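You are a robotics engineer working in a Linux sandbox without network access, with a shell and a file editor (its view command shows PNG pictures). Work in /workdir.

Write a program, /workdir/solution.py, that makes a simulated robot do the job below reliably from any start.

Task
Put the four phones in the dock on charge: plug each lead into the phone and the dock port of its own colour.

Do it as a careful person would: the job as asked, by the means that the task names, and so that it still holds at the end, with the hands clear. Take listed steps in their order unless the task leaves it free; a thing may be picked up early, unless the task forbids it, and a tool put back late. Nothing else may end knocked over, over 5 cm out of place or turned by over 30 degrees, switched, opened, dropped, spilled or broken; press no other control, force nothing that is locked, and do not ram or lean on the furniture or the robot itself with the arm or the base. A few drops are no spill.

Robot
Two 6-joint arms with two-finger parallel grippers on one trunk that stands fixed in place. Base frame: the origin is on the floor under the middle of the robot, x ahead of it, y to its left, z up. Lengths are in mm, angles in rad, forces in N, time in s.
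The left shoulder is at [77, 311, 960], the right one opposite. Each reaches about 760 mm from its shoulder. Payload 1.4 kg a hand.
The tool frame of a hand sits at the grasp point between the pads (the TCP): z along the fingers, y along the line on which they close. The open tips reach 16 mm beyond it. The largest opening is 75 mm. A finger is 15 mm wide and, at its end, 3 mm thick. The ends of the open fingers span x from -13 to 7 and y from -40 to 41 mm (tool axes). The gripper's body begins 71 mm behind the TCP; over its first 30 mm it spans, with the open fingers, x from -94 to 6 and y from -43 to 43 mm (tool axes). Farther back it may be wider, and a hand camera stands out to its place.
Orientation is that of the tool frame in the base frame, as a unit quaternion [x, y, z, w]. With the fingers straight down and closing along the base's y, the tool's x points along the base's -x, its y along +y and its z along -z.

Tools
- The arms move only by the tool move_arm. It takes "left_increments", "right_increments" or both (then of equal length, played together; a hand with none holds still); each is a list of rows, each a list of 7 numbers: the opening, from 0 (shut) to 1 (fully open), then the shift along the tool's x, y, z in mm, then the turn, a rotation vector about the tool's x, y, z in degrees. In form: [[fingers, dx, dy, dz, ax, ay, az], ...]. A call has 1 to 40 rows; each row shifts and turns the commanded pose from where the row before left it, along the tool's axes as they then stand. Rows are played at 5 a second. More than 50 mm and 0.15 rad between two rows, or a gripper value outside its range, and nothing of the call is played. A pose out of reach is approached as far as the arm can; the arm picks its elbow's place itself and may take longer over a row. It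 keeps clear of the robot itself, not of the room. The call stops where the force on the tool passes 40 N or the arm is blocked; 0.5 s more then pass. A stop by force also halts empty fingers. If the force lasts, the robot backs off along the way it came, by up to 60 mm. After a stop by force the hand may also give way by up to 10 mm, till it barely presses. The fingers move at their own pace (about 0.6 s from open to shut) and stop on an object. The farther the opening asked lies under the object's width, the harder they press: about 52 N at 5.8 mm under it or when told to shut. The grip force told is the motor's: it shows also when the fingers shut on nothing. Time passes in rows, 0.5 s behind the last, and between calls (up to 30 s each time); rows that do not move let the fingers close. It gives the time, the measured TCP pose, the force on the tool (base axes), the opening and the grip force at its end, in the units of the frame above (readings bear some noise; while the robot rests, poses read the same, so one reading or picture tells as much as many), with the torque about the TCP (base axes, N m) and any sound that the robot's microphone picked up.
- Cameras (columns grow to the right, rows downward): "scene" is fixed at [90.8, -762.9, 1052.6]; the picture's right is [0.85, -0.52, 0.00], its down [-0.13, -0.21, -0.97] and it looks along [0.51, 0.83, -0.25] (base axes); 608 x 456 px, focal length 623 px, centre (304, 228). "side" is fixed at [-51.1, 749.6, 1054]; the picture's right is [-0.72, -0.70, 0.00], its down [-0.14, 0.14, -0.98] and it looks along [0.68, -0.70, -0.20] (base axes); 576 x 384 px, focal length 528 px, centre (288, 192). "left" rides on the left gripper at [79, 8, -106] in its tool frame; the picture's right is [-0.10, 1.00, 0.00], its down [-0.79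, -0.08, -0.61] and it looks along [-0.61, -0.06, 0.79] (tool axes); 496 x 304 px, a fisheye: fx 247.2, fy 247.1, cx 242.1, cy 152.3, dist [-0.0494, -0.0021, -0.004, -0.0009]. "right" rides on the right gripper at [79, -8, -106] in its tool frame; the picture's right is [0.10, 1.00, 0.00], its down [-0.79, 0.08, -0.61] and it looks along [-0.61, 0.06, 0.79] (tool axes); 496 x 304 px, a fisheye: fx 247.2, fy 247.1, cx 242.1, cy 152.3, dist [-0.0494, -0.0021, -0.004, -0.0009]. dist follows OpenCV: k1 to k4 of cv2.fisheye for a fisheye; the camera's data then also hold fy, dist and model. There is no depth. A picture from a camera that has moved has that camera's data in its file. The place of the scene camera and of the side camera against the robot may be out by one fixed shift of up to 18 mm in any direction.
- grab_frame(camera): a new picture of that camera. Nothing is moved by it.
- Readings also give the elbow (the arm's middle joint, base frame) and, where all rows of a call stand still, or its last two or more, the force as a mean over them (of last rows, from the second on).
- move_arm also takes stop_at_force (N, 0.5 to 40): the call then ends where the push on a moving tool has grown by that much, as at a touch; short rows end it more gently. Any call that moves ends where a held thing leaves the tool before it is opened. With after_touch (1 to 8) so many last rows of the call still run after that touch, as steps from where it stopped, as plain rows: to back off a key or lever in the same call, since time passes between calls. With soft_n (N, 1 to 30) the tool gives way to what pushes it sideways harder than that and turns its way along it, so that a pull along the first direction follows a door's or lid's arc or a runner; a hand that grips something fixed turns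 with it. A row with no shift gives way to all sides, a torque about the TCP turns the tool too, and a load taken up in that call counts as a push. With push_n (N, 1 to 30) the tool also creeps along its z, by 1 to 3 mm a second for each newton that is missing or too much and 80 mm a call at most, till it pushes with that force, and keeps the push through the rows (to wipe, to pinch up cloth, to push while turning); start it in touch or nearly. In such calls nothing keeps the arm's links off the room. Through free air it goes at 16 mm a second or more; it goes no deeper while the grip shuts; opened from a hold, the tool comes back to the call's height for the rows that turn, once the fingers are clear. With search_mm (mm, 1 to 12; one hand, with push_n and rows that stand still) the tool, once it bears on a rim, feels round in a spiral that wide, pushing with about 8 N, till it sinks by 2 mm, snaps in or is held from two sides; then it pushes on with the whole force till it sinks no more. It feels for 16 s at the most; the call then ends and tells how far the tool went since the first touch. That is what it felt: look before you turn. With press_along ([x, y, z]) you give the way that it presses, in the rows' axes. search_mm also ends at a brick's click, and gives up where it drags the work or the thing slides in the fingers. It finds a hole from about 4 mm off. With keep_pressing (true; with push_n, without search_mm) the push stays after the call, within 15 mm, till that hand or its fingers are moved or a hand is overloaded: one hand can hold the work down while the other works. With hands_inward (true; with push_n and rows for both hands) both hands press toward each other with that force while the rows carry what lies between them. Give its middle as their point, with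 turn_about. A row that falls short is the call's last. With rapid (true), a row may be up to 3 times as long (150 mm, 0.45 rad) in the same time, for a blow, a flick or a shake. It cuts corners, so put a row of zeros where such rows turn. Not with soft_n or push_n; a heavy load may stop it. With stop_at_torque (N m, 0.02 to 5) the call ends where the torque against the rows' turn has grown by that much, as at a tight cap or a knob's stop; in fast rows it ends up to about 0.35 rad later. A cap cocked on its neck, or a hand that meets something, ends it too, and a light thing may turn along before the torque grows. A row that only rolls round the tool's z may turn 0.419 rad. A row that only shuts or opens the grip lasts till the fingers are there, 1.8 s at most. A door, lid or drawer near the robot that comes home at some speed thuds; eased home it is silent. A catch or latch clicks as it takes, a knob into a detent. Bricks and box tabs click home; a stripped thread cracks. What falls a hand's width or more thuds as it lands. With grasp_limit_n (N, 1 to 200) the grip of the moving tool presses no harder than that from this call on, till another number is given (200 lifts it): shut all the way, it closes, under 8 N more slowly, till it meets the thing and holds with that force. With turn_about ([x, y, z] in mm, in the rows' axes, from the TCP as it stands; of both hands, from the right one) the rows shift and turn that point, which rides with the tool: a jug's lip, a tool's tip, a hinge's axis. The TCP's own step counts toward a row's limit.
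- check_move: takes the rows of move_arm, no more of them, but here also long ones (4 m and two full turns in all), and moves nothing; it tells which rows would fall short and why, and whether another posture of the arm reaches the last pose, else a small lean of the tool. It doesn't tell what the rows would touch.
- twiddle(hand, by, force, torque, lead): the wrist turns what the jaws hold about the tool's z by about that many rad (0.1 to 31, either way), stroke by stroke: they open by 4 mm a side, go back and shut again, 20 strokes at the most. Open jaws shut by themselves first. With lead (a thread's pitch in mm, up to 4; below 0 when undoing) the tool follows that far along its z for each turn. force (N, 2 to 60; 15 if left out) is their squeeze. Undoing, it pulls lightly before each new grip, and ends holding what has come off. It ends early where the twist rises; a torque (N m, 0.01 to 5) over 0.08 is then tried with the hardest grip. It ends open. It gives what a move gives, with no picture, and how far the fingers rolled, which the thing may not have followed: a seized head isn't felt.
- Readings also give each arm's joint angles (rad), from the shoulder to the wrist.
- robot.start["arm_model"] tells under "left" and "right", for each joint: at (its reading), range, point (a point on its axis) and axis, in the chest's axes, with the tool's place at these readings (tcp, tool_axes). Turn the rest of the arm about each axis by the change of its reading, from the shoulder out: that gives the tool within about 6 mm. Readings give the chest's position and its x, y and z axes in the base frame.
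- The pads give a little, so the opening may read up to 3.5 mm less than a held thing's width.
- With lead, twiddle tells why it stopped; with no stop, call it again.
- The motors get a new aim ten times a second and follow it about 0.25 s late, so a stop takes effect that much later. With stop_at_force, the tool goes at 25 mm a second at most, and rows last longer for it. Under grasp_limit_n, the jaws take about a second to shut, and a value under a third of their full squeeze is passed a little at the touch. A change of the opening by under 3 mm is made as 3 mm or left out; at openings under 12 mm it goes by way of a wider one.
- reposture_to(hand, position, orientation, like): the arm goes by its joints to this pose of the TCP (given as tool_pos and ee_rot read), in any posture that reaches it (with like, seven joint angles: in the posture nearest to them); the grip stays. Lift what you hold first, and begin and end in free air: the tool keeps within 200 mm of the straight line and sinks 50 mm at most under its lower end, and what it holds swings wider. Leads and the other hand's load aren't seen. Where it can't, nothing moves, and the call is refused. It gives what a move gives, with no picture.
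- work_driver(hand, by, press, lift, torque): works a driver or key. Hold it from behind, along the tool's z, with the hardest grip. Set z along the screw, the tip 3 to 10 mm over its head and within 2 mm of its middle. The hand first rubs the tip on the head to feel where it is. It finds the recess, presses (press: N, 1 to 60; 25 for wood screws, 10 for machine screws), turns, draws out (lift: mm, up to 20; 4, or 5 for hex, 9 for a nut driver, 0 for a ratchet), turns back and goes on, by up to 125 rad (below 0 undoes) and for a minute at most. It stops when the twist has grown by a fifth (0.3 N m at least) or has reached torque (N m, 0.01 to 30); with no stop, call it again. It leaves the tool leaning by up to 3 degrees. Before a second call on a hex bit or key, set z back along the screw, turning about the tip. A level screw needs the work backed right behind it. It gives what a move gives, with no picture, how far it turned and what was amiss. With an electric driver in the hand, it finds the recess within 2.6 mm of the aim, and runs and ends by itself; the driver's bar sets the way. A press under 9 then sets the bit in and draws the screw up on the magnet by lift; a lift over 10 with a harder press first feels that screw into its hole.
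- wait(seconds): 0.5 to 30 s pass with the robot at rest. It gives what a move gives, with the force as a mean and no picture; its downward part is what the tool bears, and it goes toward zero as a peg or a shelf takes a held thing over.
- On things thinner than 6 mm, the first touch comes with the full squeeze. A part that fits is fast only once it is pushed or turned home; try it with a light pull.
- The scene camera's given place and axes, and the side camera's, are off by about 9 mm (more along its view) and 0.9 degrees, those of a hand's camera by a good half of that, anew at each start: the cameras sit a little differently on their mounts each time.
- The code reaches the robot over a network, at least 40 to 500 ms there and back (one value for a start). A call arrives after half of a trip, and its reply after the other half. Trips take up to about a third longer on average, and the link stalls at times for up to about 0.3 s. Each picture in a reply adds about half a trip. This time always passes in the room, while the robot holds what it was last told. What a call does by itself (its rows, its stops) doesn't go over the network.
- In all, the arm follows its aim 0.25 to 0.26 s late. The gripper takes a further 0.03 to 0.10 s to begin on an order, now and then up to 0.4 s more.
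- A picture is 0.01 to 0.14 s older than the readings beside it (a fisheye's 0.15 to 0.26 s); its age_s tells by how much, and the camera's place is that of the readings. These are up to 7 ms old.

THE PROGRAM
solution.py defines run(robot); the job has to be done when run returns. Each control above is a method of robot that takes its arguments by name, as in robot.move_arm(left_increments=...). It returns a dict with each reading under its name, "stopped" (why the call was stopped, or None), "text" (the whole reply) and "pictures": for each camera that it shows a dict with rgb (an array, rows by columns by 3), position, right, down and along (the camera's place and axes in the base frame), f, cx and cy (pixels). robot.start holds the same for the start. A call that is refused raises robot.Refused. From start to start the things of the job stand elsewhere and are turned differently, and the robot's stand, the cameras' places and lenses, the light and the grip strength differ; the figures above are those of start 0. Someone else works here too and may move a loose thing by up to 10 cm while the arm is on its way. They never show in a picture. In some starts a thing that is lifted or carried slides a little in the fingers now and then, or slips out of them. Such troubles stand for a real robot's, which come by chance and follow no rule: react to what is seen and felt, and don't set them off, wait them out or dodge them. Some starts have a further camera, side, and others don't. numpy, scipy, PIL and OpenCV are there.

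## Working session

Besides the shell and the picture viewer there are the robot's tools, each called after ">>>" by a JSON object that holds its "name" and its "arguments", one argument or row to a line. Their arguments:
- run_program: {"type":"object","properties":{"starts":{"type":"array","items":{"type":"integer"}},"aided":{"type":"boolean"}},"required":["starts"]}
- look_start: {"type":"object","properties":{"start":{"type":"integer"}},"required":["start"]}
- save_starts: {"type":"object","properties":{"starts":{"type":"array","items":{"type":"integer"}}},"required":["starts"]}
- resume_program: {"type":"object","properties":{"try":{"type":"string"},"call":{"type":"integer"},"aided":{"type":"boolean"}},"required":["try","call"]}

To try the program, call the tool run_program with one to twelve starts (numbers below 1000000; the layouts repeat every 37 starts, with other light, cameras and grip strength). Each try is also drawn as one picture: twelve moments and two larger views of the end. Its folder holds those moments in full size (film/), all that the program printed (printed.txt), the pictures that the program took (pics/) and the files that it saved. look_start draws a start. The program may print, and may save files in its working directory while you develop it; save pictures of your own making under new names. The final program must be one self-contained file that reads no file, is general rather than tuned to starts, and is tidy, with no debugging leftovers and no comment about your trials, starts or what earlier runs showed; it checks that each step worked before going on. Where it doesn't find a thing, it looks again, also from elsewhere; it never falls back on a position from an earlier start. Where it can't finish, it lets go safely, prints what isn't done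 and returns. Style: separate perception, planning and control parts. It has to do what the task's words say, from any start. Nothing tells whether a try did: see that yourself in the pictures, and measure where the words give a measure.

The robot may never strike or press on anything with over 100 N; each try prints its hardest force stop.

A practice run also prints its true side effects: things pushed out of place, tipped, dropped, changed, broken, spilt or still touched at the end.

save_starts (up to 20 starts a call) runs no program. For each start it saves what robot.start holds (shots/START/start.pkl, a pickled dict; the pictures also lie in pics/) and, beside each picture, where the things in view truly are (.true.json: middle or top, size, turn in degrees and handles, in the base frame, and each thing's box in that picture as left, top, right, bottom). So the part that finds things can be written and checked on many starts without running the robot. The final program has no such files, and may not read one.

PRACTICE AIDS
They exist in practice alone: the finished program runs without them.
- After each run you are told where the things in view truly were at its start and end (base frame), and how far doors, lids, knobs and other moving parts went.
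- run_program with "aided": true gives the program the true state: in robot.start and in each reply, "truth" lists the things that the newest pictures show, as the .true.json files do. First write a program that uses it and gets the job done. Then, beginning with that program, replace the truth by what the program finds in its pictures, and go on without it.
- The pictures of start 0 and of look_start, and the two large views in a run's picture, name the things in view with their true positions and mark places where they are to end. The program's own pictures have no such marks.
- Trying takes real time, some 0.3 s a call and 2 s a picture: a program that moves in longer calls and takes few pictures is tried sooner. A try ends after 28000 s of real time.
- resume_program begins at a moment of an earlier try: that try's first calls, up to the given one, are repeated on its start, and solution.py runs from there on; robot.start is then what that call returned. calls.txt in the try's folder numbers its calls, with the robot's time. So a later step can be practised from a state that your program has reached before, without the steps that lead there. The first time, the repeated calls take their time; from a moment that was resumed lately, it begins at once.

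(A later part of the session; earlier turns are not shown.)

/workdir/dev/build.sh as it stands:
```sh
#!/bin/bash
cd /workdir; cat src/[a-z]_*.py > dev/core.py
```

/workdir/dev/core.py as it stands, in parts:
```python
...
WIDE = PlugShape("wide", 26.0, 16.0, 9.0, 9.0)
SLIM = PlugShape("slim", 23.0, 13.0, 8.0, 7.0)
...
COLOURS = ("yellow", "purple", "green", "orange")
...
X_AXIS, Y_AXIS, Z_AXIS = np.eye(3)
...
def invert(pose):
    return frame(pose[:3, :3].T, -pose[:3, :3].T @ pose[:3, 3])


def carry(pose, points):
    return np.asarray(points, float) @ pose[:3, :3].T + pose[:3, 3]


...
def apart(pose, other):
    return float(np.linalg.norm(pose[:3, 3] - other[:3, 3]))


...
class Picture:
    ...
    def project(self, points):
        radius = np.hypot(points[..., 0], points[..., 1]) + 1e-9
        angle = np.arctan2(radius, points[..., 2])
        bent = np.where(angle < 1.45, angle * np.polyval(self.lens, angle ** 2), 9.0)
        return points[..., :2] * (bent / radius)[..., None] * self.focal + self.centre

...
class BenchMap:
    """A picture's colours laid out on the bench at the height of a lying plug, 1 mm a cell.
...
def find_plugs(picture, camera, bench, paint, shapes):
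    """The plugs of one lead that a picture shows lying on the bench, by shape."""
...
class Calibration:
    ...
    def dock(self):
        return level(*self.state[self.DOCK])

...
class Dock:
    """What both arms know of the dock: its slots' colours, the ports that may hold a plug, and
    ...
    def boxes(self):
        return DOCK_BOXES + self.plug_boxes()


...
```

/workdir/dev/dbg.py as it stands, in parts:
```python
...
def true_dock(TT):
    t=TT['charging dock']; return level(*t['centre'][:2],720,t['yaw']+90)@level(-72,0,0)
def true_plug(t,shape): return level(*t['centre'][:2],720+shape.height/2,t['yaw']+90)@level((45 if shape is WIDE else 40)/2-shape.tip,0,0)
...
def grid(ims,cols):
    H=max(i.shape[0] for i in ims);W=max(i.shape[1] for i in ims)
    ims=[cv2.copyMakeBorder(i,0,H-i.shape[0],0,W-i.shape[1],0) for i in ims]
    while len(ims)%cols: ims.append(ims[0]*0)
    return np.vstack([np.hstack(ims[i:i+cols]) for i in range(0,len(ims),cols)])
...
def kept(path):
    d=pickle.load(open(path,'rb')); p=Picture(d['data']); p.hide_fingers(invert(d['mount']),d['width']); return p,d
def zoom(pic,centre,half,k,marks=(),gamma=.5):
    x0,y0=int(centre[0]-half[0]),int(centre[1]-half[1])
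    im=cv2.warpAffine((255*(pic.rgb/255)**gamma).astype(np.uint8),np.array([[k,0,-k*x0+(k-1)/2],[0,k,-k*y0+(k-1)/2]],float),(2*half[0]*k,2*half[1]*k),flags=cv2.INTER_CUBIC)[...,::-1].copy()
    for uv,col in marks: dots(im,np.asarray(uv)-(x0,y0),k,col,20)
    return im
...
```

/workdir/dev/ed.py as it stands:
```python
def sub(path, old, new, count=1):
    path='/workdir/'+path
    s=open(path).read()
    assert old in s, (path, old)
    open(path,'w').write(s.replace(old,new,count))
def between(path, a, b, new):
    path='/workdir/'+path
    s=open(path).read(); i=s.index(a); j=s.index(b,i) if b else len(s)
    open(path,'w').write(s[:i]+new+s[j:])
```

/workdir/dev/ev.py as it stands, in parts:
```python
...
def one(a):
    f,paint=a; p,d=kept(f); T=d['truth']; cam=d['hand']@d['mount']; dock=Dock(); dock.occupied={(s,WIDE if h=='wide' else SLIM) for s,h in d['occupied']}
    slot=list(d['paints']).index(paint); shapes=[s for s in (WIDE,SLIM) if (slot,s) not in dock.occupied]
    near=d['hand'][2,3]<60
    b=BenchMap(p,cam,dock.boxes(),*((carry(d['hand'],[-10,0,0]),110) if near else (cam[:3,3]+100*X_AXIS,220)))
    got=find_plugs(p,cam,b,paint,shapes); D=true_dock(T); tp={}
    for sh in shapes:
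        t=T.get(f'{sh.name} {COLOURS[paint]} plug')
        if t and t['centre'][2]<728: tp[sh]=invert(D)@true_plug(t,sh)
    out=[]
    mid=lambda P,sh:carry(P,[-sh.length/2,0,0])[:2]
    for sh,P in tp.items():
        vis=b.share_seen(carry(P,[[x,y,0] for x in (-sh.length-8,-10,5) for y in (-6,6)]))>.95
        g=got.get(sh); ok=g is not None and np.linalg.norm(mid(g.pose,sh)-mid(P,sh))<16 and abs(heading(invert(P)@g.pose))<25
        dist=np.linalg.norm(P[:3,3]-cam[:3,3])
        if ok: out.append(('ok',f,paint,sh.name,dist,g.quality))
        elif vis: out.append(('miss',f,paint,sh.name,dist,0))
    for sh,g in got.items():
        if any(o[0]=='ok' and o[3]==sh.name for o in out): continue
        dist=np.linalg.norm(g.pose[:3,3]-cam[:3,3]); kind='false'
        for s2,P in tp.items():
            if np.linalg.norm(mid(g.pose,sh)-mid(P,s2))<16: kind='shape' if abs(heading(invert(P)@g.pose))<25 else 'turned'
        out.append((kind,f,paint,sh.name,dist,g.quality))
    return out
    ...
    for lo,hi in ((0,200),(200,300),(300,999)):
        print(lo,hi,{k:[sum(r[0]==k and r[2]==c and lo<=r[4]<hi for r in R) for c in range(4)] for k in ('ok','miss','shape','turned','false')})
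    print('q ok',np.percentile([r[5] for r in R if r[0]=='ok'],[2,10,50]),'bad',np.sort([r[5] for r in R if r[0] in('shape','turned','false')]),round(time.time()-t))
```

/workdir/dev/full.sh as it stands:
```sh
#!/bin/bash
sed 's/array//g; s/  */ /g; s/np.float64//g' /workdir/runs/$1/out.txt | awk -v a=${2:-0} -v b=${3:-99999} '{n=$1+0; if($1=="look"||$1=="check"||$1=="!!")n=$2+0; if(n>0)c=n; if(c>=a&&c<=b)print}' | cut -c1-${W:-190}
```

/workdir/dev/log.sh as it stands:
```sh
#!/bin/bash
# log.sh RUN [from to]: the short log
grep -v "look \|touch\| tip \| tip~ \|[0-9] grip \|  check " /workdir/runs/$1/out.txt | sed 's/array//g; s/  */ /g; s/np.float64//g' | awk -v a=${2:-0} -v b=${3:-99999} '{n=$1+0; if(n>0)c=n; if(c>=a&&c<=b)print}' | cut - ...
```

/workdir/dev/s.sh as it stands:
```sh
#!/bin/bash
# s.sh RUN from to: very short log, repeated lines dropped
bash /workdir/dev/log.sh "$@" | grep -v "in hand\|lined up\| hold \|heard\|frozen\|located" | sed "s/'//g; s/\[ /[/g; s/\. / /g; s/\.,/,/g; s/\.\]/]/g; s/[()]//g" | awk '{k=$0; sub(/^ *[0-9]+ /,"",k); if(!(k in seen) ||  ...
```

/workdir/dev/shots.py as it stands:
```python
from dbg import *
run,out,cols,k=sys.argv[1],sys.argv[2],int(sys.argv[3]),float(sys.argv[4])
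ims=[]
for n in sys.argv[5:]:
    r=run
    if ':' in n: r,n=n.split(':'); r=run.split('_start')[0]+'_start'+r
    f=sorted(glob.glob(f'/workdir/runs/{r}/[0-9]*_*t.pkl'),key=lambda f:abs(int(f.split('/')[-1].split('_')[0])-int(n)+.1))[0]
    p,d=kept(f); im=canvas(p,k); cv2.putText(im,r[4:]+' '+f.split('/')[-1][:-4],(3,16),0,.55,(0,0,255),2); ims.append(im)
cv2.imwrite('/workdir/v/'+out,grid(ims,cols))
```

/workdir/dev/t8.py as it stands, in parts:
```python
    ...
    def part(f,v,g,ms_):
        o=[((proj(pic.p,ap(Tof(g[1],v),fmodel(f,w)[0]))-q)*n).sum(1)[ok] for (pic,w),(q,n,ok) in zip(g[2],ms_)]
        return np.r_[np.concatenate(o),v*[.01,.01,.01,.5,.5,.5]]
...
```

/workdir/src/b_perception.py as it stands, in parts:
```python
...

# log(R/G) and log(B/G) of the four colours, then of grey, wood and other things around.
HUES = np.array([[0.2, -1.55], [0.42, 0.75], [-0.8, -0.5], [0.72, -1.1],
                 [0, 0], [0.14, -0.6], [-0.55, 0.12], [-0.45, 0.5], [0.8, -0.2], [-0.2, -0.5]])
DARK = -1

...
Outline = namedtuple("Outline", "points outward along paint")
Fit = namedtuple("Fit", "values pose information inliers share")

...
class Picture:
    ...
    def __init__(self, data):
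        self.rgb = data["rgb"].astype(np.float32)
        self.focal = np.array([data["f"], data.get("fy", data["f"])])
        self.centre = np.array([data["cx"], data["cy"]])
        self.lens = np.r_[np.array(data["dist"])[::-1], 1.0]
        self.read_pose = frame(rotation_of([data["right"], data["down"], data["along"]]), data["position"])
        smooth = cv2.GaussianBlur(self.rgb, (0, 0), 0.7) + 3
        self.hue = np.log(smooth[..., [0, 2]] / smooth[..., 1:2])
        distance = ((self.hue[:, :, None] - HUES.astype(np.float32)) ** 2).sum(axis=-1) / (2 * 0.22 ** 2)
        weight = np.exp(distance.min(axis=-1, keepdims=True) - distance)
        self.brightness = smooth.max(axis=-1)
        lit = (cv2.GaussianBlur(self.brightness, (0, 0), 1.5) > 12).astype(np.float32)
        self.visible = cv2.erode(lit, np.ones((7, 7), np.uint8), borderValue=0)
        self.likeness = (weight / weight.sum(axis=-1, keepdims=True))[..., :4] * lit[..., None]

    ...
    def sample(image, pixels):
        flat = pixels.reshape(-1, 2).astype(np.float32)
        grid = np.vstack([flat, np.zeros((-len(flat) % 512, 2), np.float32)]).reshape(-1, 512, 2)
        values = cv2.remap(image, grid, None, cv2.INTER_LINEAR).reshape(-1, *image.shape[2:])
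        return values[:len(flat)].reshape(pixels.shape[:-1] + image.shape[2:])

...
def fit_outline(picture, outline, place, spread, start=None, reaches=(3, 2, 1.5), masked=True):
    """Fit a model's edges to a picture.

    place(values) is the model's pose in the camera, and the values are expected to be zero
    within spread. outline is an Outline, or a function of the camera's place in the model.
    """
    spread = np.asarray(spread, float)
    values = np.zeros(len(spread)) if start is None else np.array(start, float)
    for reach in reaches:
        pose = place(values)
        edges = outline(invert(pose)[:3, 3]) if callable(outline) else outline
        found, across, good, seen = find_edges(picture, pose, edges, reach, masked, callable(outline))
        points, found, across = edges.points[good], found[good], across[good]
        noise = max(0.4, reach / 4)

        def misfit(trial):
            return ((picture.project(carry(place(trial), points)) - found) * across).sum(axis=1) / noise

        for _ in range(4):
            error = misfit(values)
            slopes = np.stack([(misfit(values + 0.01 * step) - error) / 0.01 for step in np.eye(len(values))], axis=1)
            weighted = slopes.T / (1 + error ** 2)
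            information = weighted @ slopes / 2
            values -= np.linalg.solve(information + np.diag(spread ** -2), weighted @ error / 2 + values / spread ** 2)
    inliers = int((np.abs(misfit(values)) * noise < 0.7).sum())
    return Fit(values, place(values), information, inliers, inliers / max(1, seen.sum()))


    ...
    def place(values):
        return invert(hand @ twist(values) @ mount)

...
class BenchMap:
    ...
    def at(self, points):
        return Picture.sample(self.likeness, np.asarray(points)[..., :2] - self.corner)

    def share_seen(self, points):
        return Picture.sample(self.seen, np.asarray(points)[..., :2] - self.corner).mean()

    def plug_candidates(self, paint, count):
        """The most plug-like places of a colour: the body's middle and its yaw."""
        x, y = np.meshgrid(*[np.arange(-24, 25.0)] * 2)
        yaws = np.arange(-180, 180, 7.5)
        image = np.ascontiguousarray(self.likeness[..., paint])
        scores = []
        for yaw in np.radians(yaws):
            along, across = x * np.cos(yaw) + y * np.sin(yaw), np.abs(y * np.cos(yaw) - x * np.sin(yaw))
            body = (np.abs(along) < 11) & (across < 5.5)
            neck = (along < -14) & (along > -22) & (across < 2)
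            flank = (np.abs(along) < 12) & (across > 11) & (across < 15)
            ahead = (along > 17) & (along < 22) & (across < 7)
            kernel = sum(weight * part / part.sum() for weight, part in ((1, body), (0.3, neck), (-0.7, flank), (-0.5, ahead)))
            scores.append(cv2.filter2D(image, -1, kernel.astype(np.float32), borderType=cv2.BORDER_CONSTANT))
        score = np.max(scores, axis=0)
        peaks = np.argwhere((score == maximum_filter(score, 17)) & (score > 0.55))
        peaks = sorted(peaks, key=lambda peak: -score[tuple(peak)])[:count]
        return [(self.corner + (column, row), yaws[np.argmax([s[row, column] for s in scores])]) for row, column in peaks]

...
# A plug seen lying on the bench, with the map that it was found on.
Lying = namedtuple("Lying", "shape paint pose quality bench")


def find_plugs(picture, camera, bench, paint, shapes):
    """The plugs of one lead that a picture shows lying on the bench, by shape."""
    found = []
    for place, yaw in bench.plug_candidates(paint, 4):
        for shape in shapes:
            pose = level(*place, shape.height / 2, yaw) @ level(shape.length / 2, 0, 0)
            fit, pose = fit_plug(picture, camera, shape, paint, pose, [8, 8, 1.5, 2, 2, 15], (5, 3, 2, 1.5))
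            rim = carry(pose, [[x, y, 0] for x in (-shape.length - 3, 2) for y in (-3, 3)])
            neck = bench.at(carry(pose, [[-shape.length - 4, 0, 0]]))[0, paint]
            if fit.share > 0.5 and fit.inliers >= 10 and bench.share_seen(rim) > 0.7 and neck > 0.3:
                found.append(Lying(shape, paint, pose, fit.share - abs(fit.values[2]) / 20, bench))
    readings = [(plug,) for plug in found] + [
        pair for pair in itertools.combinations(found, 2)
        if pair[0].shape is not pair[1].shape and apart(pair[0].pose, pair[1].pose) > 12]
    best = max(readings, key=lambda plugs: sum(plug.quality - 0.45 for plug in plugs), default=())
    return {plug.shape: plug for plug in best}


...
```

```bash
cd /workdir/dev; python3 - <<'E'
from ed import *
between('src/b_perception.py','# log(R/G) and log(B/G) of the four colours','DARK = -1','''# Spans of (log(R/G), log(B/G)) from glare to shade: the four colours, then grey, wood and other things around.
HUE_SPANS = np.array([[[0.17, -0.92], [0.2, -2.1]], [[0.22, 0.5], [0.55, 0.95]], [[-0.58, -0.36], [-1.2, -0.58]],
                      [[0.48, -0.52], [0.72, -1.25]], [[0, 0], [0.17, -0.56]], [[-0.15, -0.5], [0, -0.6]],
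                      [[-0.55, 0.08], [-0.4, 0.6]], [[0.55, 0], [1.5, 0]]], np.float32)
HUES = HUE_SPANS.mean(axis=1)
''')
sub('src/b_perception.py','''        distance = ((self.hue[:, :, None] - HUES.astype(np.float32)) ** 2).sum(axis=-1) / (2 * 0.22 ** 2)
''','''        offset, span = self.hue[:, :, None] - HUE_SPANS[:, 0], HUE_SPANS[:, 1] - HUE_SPANS[:, 0]
        offset -= np.clip((offset * span).sum(axis=-1) / (span ** 2).sum(axis=-1), 0, 1)[..., None] * span
        distance = (offset ** 2).sum(axis=-1) / (2 * 0.14 ** 2)
''')
sub('src/b_perception.py','''Lying = namedtuple("Lying", "shape paint pose quality bench")
''','''Lying = namedtuple("Lying", "shape paint pose quality bench")


def coincide(plug, other):
    """Whether two sightings are of the same body."""
    middles = [carry(seen.pose, -seen.shape.length / 2 * X_AXIS) for seen in (plug, other)]
    return np.linalg.norm((middles[0] - middles[1])[:2]) < 12
''')
sub('src/b_perception.py','pair[0].shape is not pair[1].shape and apart(pair[0].pose, pair[1].pose) > 12]','pair[0].shape is not pair[1].shape and not coincide(*pair)]')
sub('dev/ev.py',"[sum(r[0]==k and r[2]==c and lo<=r[4]<hi for r in R) for","[int(sum(r[0]==k and r[2]==c and lo<=r[4]<hi for r in R)) for")
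sub('dev/ev.py',"np.sort([r[5] for r in R if r[0] in('shape','turned','false')])","[(k,np.percentile([r[5] for r in R if r[0]==k] or [0],[10,50,90]).round(2).tolist()) for k in('shape','turned','false')]")
E
bash build.sh; python3 ev.py
```

```text
0 200 {'ok': [75, 89, 103, 121], 'miss': [0, 1, 3, 5], 'shape': [0, 0, 0, 1], 'turned': [0, 0, 1, 1], 'false': [0, 0, 2, 0]}
200 300 {'ok': [54, 44, 83, 126], 'miss': [0, 5, 4, 3], 'shape': [0, 3, 1, 0], 'turned': [0, 3, 4, 5], 'false': [0, 0, 4, 2]}
300 999 {'ok': [30, 54, 98, 101], 'miss': [6, 10, 17, 14], 'shape': [0, 4, 1, 4], 'turned': [0, 2, 15, 8], 'false': [0, 0, 4, 2]}
q ok [0.6 0.7 0.9] bad [('shape', [0.55, 0.74, 0.92]), ('turned', [0.51, 0.74, 0.93]), ('false', [0.53, 0.77, 0.9])] 235
```

```bash
cd /workdir/dev; cat > evshow.py <<'E'
from dbg import *
import random
R=pickle.load(open('ev.pkl','rb')); kinds=sys.argv[1].split(','); hi=float(sys.argv[2]); random.seed(int(sys.argv[3]) if len(sys.argv)>3 else 0)
L=[r for r in R if r[0] in kinds and r[4]<hi]; random.shuffle(L); seen={}; ims=[]
for kind,f,paint,shn,dist,q in L:
    key=(f.split('/')[3],paint,kind)
    if seen.get(key,0)>=1 or len(ims)>=24: continue
    seen[key]=seen.get(key,0)+1
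    p,d=kept(f); cam=d['hand']@d['mount']; dock=Dock(); dock.occupied={(s,WIDE if h=='wide' else SLIM) for s,h in d['occupied']}
    slot=list(d['paints']).index(paint); shapes=[s for s in (WIDE,SLIM) if (slot,s) not in dock.occupied]; sh=WIDE if shn=='wide' else SLIM
    near=d['hand'][2,3]<60
    b=BenchMap(p,cam,dock.boxes(),*((carry(d['hand'],[-10,0,0]),110) if near else (cam[:3,3]+100*X_AXIS,220)))
    got=find_plugs(p,cam,b,paint,shapes)
    P=got[sh].pose if sh in got and kind!='miss' else invert(true_dock(d['truth']))@true_plug(d['truth'][f'{shn} {COLOURS[paint]} plug'],sh)
    c=p.project(carry(invert(cam)@P,[-10,0,0])); marks=[]
    for s,g in got.items(): marks+=[(p.project(carry(invert(cam)@g.pose,[[x,0,4] for x in (0,2,4,6)])),(255,0,0) if s is WIDE else (0,0,255))]
    im=zoom(p,c,(40,32),3,marks,.8); cv2.putText(im,f"{kind} {shn} {q:.2f} d{dist:.0f}",(2,12),0,.45,(0,0,0),1); cv2.putText(im,f.split('/')[3][1:].replace('start','')+' '+f.split('/')[4][:4],(2,186),0,.45,(0,0,0),1); ims.append(im)
cv2.imwrite('/workdir/v/a1.png',grid(ims,6))
E
python3 evshow.py shape,turned,false 999
```

```text
(no output)
```

View /workdir/v/a1.png

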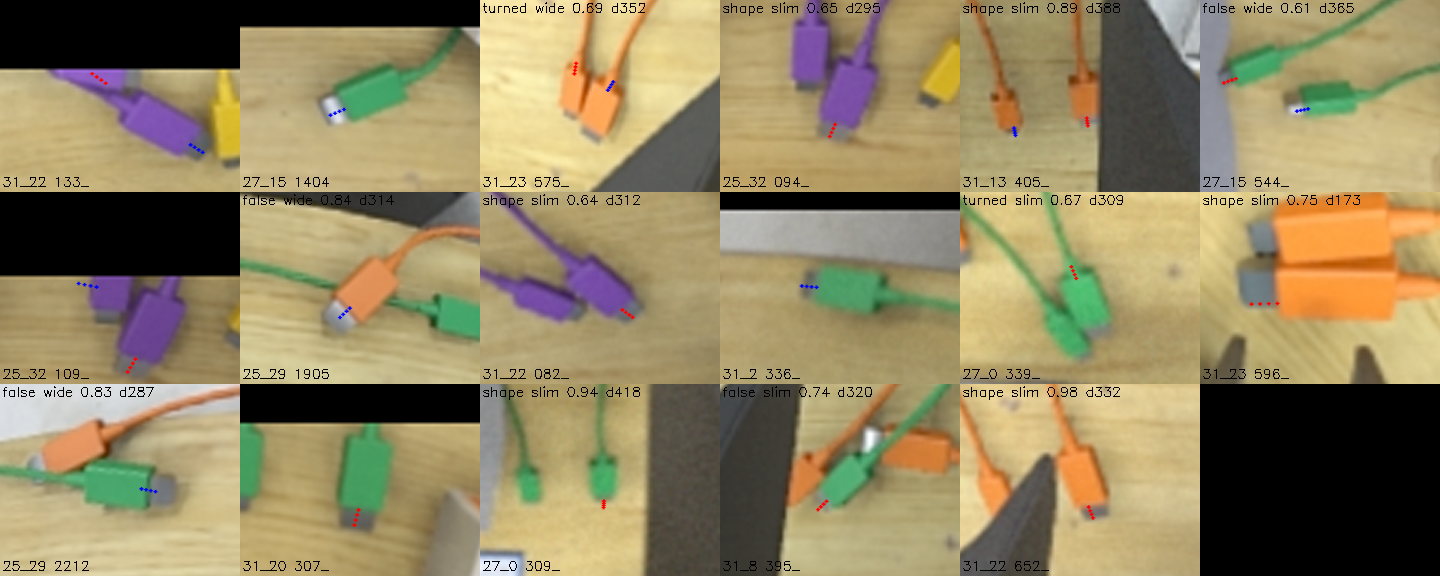

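```bash
cd /workdir/dev; python3 - <<'E'
from ed import *
sub('src/b_perception.py','"values pose information inliers share")','"values pose information inliers share snugness")')
sub('src/b_perception.py','''    inliers = int((np.abs(misfit(values)) * noise < 0.7).sum())
    return Fit(values, place(values), information, inliers, inliers / max(1, seen.sum()))''','''    errors, count = np.abs(misfit(values)) * noise, max(1, seen.sum())
    inliers = int((errors < 0.7).sum())
    return Fit(values, place(values), information, inliers, inliers / count, np.exp(-2 * errors ** 2).sum() / count)''')
between('src/b_perception.py','            neck = bench.at(','    readings = [','''            neck, tip = bench.at(carry(pose, [[-shape.length - 4, 0, 0], [4.5, 0, 0]]))[:, paint]
            if fit.share > 0.5 and fit.inliers >= 10 and bench.share_seen(rim) > 0.7 and neck > 0.3:
                found.append(Lying(shape, paint, pose, fit.snugness - abs(fit.values[2]) / 20 - 0.4 * tip, bench))
''')
sub('src/b_perception.py','plug.quality - 0.45 for plug in plugs), default=())','plug.quality - 0.4 for plug in plugs))')
sub('src/b_perception.py','readings = [(plug,) for plug in found] + [','readings = [()] + [(plug,) for plug in found] + [')
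E
bash build.sh; python3 ev.py; python3 evshow.py shape,turned,miss 330 1
```

```text
0 200 {'ok': [74, 89, 99, 120], 'miss': [1, 1, 7, 6], 'shape': [0, 0, 0, 1], 'turned': [0, 0, 1, 1], 'false': [0, 0, 2, 0]}
200 300 {'ok': [54, 44, 83, 125], 'miss': [0, 5, 4, 4], 'shape': [0, 3, 1, 1], 'turned': [0, 2, 3, 4], 'false': [0, 0, 4, 2]}
300 999 {'ok': [30, 57, 99, 102], 'miss': [6, 7, 16, 13], 'shape': [0, 1, 1, 2], 'turned': [0, 0, 13, 4], 'false': [0, 0, 4, 2]}
q ok [0.5 0.6 0.8] bad [('shape', [0.55, 0.66, 0.85]), ('turned', [0.46, 0.64, 0.8]), ('false', [0.48, 0.71, 0.82])] 250
```

View /workdir/v/a1.png

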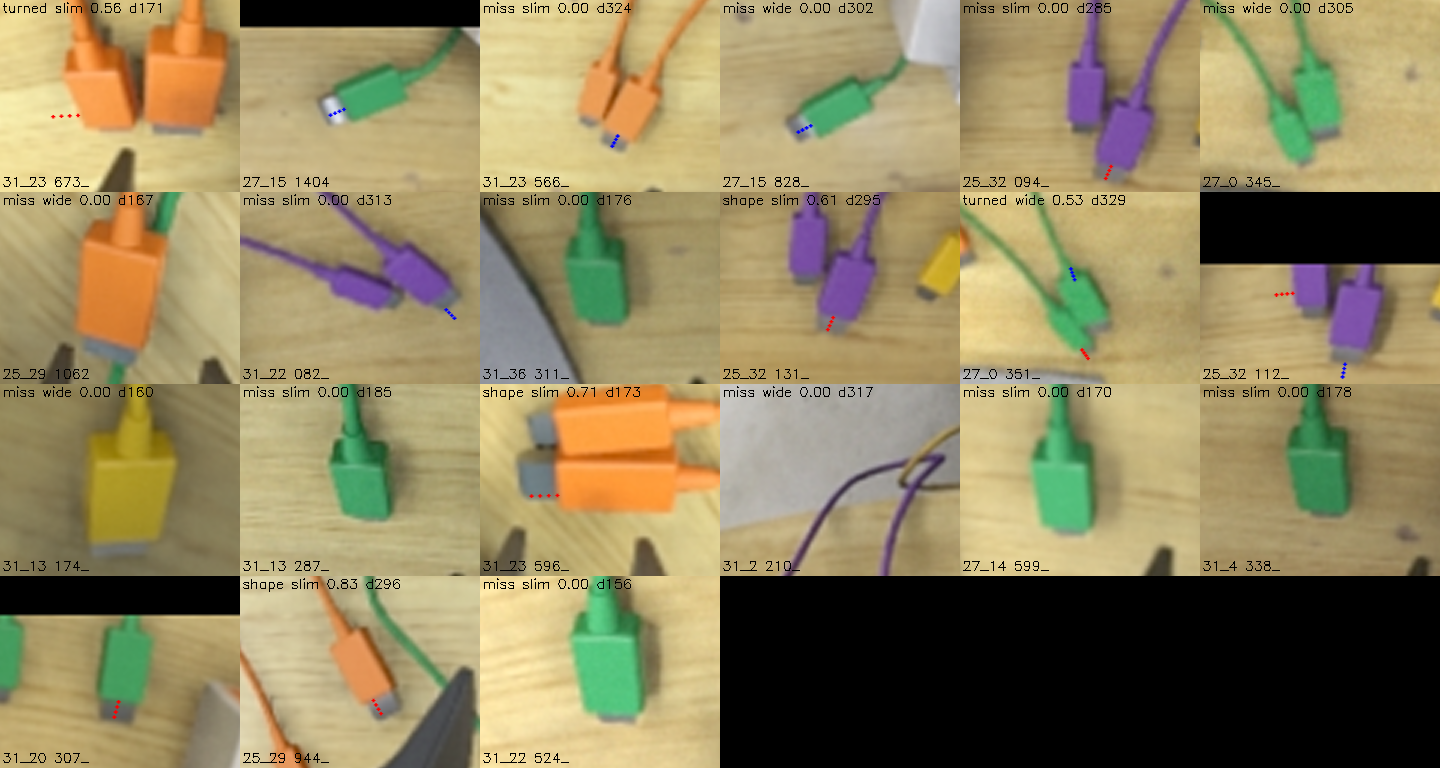

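```bash
cd /workdir/dev; python3 - <<'E'
from ed import *
between('src/b_perception.py','            neck, tip = bench.at(','    readings = [','''            neck = bench.at(carry(pose, [[-shape.length - 4, 0, 0]]))[0, paint]
            tip = picture.sample(picture.likeness, picture.project(carry(fit.pose, [[3.5, 0, shape.height / 2]])))[0, paint]
            if fit.share > 0.5 and fit.inliers >= 10 and bench.share_seen(rim) > 0.7 and neck > 0.3:
                found.append(Lying(shape, paint, pose, fit.snugness - abs(fit.values[2]) / 20 - 0.4 * tip, bench))
''')
between('src/b_perception.py','            along, across = x * np.cos(yaw)','        score = np.max(scores','''            along, across = x * np.cos(yaw) + y * np.sin(yaw), y * np.cos(yaw) - x * np.sin(yaw)
            body = (np.abs(along) < 11) & (np.abs(across) < 5.5)
            neck = (np.abs(along + 18) < 4) & (np.abs(across) < 2)
            shoulders = (np.abs(along + 19) < 3) & (np.abs(np.abs(across) - 6) < 1.5)
            ahead = (np.abs(along - 19.5) < 2.5) & (np.abs(across) < 7)
            sides = []
            for side in (1, -1):
                flank = (np.abs(along) < 12) & (np.abs(across - 11.5 * side) < 2)
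                parts = (1, body), (0.4, neck), (-0.3, shoulders), (-0.7, flank), (-0.5, ahead)
                kernel = sum(weight * part / part.sum() for weight, part in parts).astype(np.float32)
                sides.append(cv2.filter2D(image, -1, kernel, borderType=cv2.BORDER_CONSTANT))
            # The lead's other plug may lie against one side.
            scores.append(0.7 * np.maximum(*sides) + 0.3 * np.minimum(*sides))
''')
sub('src/b_perception.py','maximum_filter(score, 17)','maximum_filter(score, 15)')
sub('src/b_perception.py','plug.quality - 0.4 for plug in plugs))','plug.quality - 0.37 for plug in plugs))')
E
bash build.sh; python3 ev.py; python3 evshow.py shape,turned,miss 330 1
```

```text
0 200 {'ok': [75, 89, 104, 127], 'miss': [0, 1, 1, 0], 'shape': [0, 0, 0, 0], 'turned': [0, 0, 1, 0], 'false': [0, 0, 3, 0]}
200 300 {'ok': [54, 48, 90, 127], 'miss': [0, 0, 3, 2], 'shape': [0, 2, 1, 2], 'turned': [0, 1, 3, 3], 'false': [0, 0, 4, 2]}
300 999 {'ok': [30, 64, 105, 112], 'miss': [6, 0, 10, 6], 'shape': [0, 0, 1, 3], 'turned': [0, 0, 12, 2], 'false': [0, 0, 4, 2]}
q ok [0.5 0.7 0.8] bad [('shape', [0.48, 0.72, 0.89]), ('turned', [0.48, 0.71, 0.8]), ('false', [0.44, 0.67, 0.8])] 385
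```

View /workdir/v/a1.png

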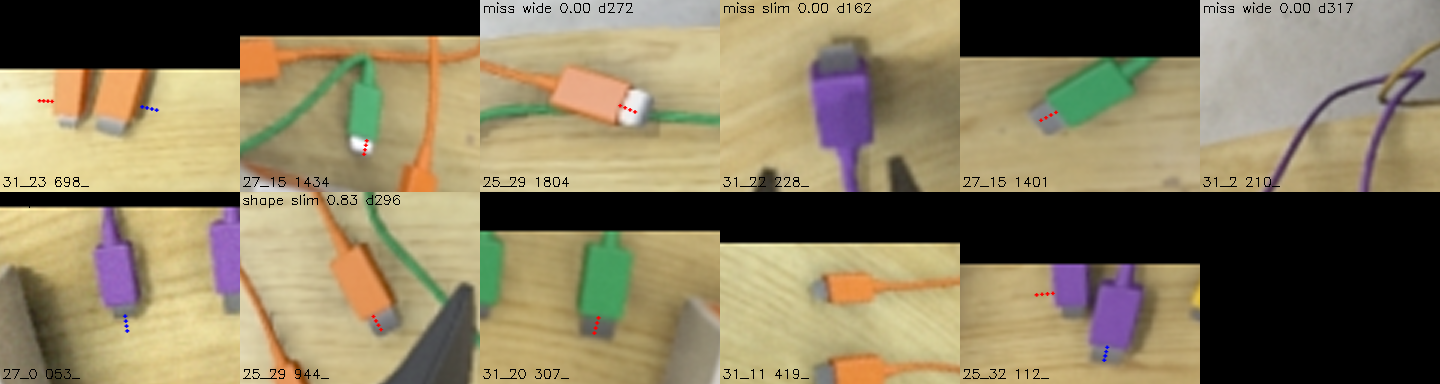

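```bash
cd /workdir/dev; W=150 bash s.sh 031_start7 300 640 | grep -v "pushed True\|plan .* None" | cut -c1-130 | head -50; echo; W=170 bash full.sh 031_start16 300 480 | grep -v "check\|  *look \|touch" | head -60
```

```text
329 TROUBLE in sight_dock the dock is not where it was
-- recover
379 seated wide yellow None [0.04, 0.17, 0.25] {wide: [-23, 160, 4], -6, 90, slim: [-13, 123, 51], 0, 91}
382 seated wide yellow None [0.16, 0.32, 0.32] {wide: [-23, 160, 4], -6, 90, slim: [-13, 123, 51], 0, 91}
385 seated wide yellow None [0.0, 0.0, 0.1] {wide: [-23, 160, 4], -6, 90, slim: [-13, 123, 51], 0, 91}
 388 plugs yellow [wide, [-10, 157, 4, -8], 0.75]
 391 plugs yellow [wide, [-9, 158, 4, -6], 0.92]
 394 plan shift wide [-31 160 2 -1 -30 -10] 25.0 [-31 195 2 -1 -30 -10]
 396 plugs yellow [wide, [-9, 157, 3, -7], 0.86]
405 picked wide w 15.0 [-0.7 -0.8 -0.5] 0.94, 0.97
413 put down [-30.8 195.1 2.4 -0.8 -29.6 -10.4]
 418 plugs yellow [wide, [-7, 194, 4, 5], 0.84]
 421 plugs yellow [wide, [-6, 195, 4, 7], 0.97]
431 picked wide w 14.7 [-0.8 -0.9 -0.2] 0.91, 0.91
 432 carry [[-9, 194, 22], [-23, 205, 22], [-23, 205, 22]]
473 seated wide yellow -0.6 [1.0, 0.54, 0.33] {wide: [-12, 164, 22], 0, 88, slim: [-13, 123, 51], 0, 91}
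== connect 2 t 424
 478 plugs green []
 496 plugs green [wide, [263, -189, 4, 7], 0.78, slim, [265, -230, 4, 6], 0.89]
 499 plan pull wide fussy [116 -213 3 84 -29 -19] 16.0 [-52 -297 3 84 -29 -19]
501 TROUBLE in pinch_cord the cord lies too near the dock
 546 plugs green [wide, [263, -189, 4, 8], 0.81, slim, [264, -231, 4, 6], 0.86]
 549 plan pull wide fussy [115 -213 3 85 -29 -19] 16.0 [-52 -296 3 85 -29 -19]
555 pinched 0.0
566 put down [-52.4 -296.5 3.2 85.2 -28.6 -19.4]
 577 plugs green [wide, [262, -191, 4, 2], 0.97]
 589 plugs green [wide, [263, -189, 4, 7], 0.84, slim, [264, -230, 4, 6], 0.89]
 592 plan pull wide [115 -212 3 85 -29 -19] 16.0 [-52 -296 3 85 -29 -19]
594 TROUBLE in pinch_cord the cord lies too near the dock
 624 plugs green [wide, [263, -189, 4, 7], 0.8, slim, [264, -230, 3, 6], 0.92]
 627 plan pull wide [115 -213 3 85 -29 -19] 16.0 [-53 -296 3 85 -29 -19]

 301 tip [ 6.8 -0.1 -0.5 -0.1 0.7 0.1] F [-15.6 -2.3 -1.5] (([-16., 165., 22.]), 0, 89)
 302 heard: snap
 303 pushed True [ 0. 0.1 -1.1] (([-15., 164., 22.]), 1, 89)
315 seated wide yellow -0.0 [0.83, 0.33, 0.25] {'wide': (([-15., 164., 22.]), 1, 89), 'slim': (([-15., 123., 51.]), 0, 90)}
== connect 2 t 301
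frozen job315 at call 315
 320 plugs green [('wide', ([ 92., -230., 3., -8.]), 0.74), ('slim', ([ 83., -270., 3., -7.]), 0.85)]
 321 grip [ 70. -227. 0. -8. -23. 0.] 25.0
 323 plugs green [('wide', ([ 94., -233., 4., -12.]), 0.92), ('slim', ([ 84., -275., 4., -15.]), 0.74)]
332 picked wide w 14.8 [-0.4 -1. -0. ] (0.89, 0.89)
 333 carry [([ 93., -233., 22.]), ([ 93., -250., 22.]), ([ -53., -250., 22.]), ([ -53., -123., 22.]), ([ -23., -123., 22.]), ([ -23., -123., 22.])]
340 hold [65.8 85. 48.5 0.2 -9.6 0.5] [-0.9 -0.6 27.1]
 341 in hand [-0.3 -0.4 0. ] (([ -36., -122., 15.]), 0, 90)
 348 lined up [-2.8 -0.2 -0.4 0.1 -0.2 -0. ] (101, 0.91) [ 0.2 0.1 -0.5] (([-25., -83., 21.]), 1, 90)
 350 tip~ [-1. 0.5 0.3] F [-2. -0.8 -0.4]
 352 tip~ [-0.4 0.1 -0.4] F [-2.9 -1.5 3.8]
 354 tip~ [ 0.5 0. -0.1] F [-3.8 -0.9 2.2]
 356 tip [ 1.9 -0. 0.3 0.1 -0.6 0.1] F [-5.3 1.1 -2.1] (([-20., -83., 22.]), 1, 90)
 358 tip [ 3.3 -0. 0.3 0.1 -0.2 -0.1] F [-6.8 4.5 -4.3] (([-19., -83., 22.]), 1, 90)
 360 tip [ 4.5 -0. 0.3 0. 0.5 -0.2] F [-16.7 -2.2 -0.4] (([-18., -83., 22.]), 0, 90)
 361 heard: snap
 362 pushed True [-3.5 -1.5 3.7] (([-15., -83., 22.]), 1, 89)
374 seated wide green 2.0 [1.0, 1.0, 0.42] {'wide': (([-15., -83., 22.]), 1, 89), 'slim': (([ -43., -252., 4.]), -48, 90)}
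 377 plugs green [('slim', ([ -35., -262., 4., -49.]), 0.8)]
 378 grip [ -47. -247. 0. -49. -30. 0.] 27.0
 380 plugs green [('slim', ([ -31., -265., 2., -47.]), 0.8)]
395 picked slim w 11.7 [-1.2 -1. -0. ] (0.88, 0.88)
 396 carry [([ -35., -262., 42.]), ([-21., -41., 42.]), ([-21., -41., 33.])]
403 hold [ 67.2 166. 50.4 0.2 -9.5 0.6] [-1.4 -0.2 26.1]
 404 in hand [-0.1 -0.3 0. ] (([-34., -45., 33.]), -1, 91)
 409 lined up [-3.1 0.1 0.4 0. -0. -0. ] (163, 0.91) [-2.5 -3.3 -0.2] (([-24., -42., 51.]), 0, 91)
 410 tip~ [-1.5 -0. 0.1] F [-2. -2.4 0.5]
 412 tip~ [-0.9 -0.2 0.3] F [-4. -4. 0.3]
 414 tip~ [ 0.1 -0.5 -0.1] F [-4.3 -0.5 3.3]
 416 tip [ 1.4 1.3 0. 0.4 -0.1 0. ] F [-7.5 0.5 3.1] (([-18., -40., 51.]), 1, 91)
 418 tip [2.8 1.2 0.1 0.3 0. 0.1] F [-13. -1.7 -0.6] (([-17., -40., 51.]), 0, 91)
 420 tip [ 3.7 1. 0.1 0.2 -0.1 0.2] F [-11.7 5.1 -0.1] (([-16., -41., 51.]), 0, 91)
 421 heard: snap
 422 pushed True [-3.6 -4. 3.9] (([-13., -41., 51.]), 0, 90)
434 seated slim green 0.2 [0.67, 0.67, 0.28] {'wide': (([-15., -81., 22.]), -3, 90), 'slim': (([-13., -41., 51.]), 0, 90)}
== connect 3 t 435
frozen job434 at call 434
 437 plugs orange [('slim', ([ 248., -245., 3., 30.]), 0.86)]
 440 plugs orange [('slim', ([ 248., -244., 3., 28.]), 0.79), ('wide', ([ 226., -209., 3., 29.]), 0.87)]
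 440 plan grip wide fussy None
 443 plan shift wide fussy [ 207. -220. 5. 39. -29. -19.] 25.0 [ 162. -235. 5. 39. -29. -19.]
 445 plugs orange [('slim', ([ 252., -246., 2., 30.]), 0.75), ('wide', ([ 229., -213., 3., 29.]), 0.52)]
465 picked wide w 14.8 [-0.2 -0.9 -0.3] (0.82, 0.82)
472 put down [ 162.2 -235.2 4.5 38.9 -28.6 -19.4]
 477 plugs orange [('wide', ([ 183., -213., 4., 45.]), 0.85), ('slim', ([ 248., -245., 4., 31.]), 0.83)]
 478 grip [ 168. -229. 0. 45. -30. 0.] 30.0
 480 plugs orange [('wide', ([ 186., -213., 1., 50.]), 0.83), ('slim', ([ 250., -248., 2., 31.]), 0.59)]
```

```bash
cd /workdir/dev; W=170 bash s.sh 031_start16 480 750 | grep "wide green\|plugs green\|carry\|pushed\|connect" | head -20; W=170 bash full.sh 031_start7 296 332 | grep -v "check\|touch";  python3 shots.py 031_start16 a1.png 3 1.0 434 600 7:328 7:496 7:501 7:551
```

```text
 501 carry [[184, -212, 22], [184, -250, 22], [-53, -250, 22], [-53, -205, 22], [-23, -205, 22], [-23, -205, 22]]
 539 pushed True [2.2 1.8 -0.7] [-13, -164, 22], 0, 89
 566 carry [[46, -293, 42], [46, -293, 42], [-51, -250, 42], [-51, -123, 42], [-21, -123, 42], [-21, -123, 33]]
 592 pushed True [-2.5 -1.3 3.9] [-12, -124, 51], 0, 91
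626 seated wide green None [0.17, 0.12, 0.04] {wide: [-15, -80, 22], -6, 90, slim: [-13, -41, 51], 1, 91}
629 seated wide green None [0.16, 0.21, 0.16] {wide: [-15, -80, 22], -6, 90, slim: [-13, -41, 51], 1, 91}
632 seated wide green None [0.2, 0.2, 0.2] {wide: [-15, -80, 22], -6, 90, slim: [-13, -41, 51], 1, 91}
== connect 2 t 600
 641 plugs green []
== connect 2 t 630
 296 tip~ [ 0.5 0.2 -0.3] F [-0.2 0.6 -0.2]
 298 tip~ [ 0.9 0.1 -1.3] F [ 0.1 -0.2 0.2]
 300 tip [ 3.3 -1. 0.2 -0. -0.5 -0. ] F [-6.5 -1. -3.1] (([-22., 164., 22.]), 0, 89)
 302 tip [ 4.6 -0.6 0.3 -0. -0.1 -0.4] F [-7.6 -1.9 -7.5] (([-21., 164., 23.]), 0, 89)
 304 tip [ 4.8 -0.5 -0. 0. -0.1 -0.5] F [-10.1 -1.2 -2.5] (([-21., 164., 23.]), 0, 89)
 306 tip [ 6.5 -0.7 -0. -0.1 0. -0.6] F [-8.9 -1.3 -3.2] (([-19., 164., 23.]), 0, 89)
 look 308 left [-16. 160. 20. 1. -33. 0.] [ 8.4 -6.5 -1. -0.2 -0.1 -1. ] (80, 0.78)
 308 tip [14.1 -3.1 3.2 1.3 -3.3 -0.4] F [ -5.5 -0.5 -12.7] (([-17., 164., 25.]), 3, 81)
 look 310 left [ 2. 167. 26. -0. -33. 1.] [0. 0. 0. 0. 0. 0.] None
 310 tip [32.1 2.5 9.2 -0. -3.6 0.3] F [-15.1 -1.3 -3.9] (([-19., 163., 29.]), 4, 71)
 look 312 left [ -6. 159. 26. 0. -32. 1.] [ 8. -7.7 -4.4 -0.3 1.1 -0.5] (75, 0.6)
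 312 tip [24.3 -4.7 8.6 0.7 -2.9 0.4] F [-14.6 -1.1 -1.9] (([-18., 163., 29.]), 4, 70)
 314 tip [29.2 -3.1 8.4 -0.7 3.7 -1.1] F [-28.3 -5. 15.4] (([-17., 163., 31.]), 3, 63)
 !! 315 stopped in row 9 (left hand): the arm was blocked; the commanded pose is now the measured one []
 316 pushed True [-7.6 2.4 12.9] (([-19., 162., 28.]), 6, 73)
 look 328 left [ -7. 165. 116. 1. -0. 0.] [0. 0. 0. 0. 0. 0.] None
 look 329 left [ -7. 165. 116. 1. -0. 0.] [0. 0. 0. 0. 0. 0.] None
329 TROUBLE in sight_dock the dock is not where it was
-- recover
```

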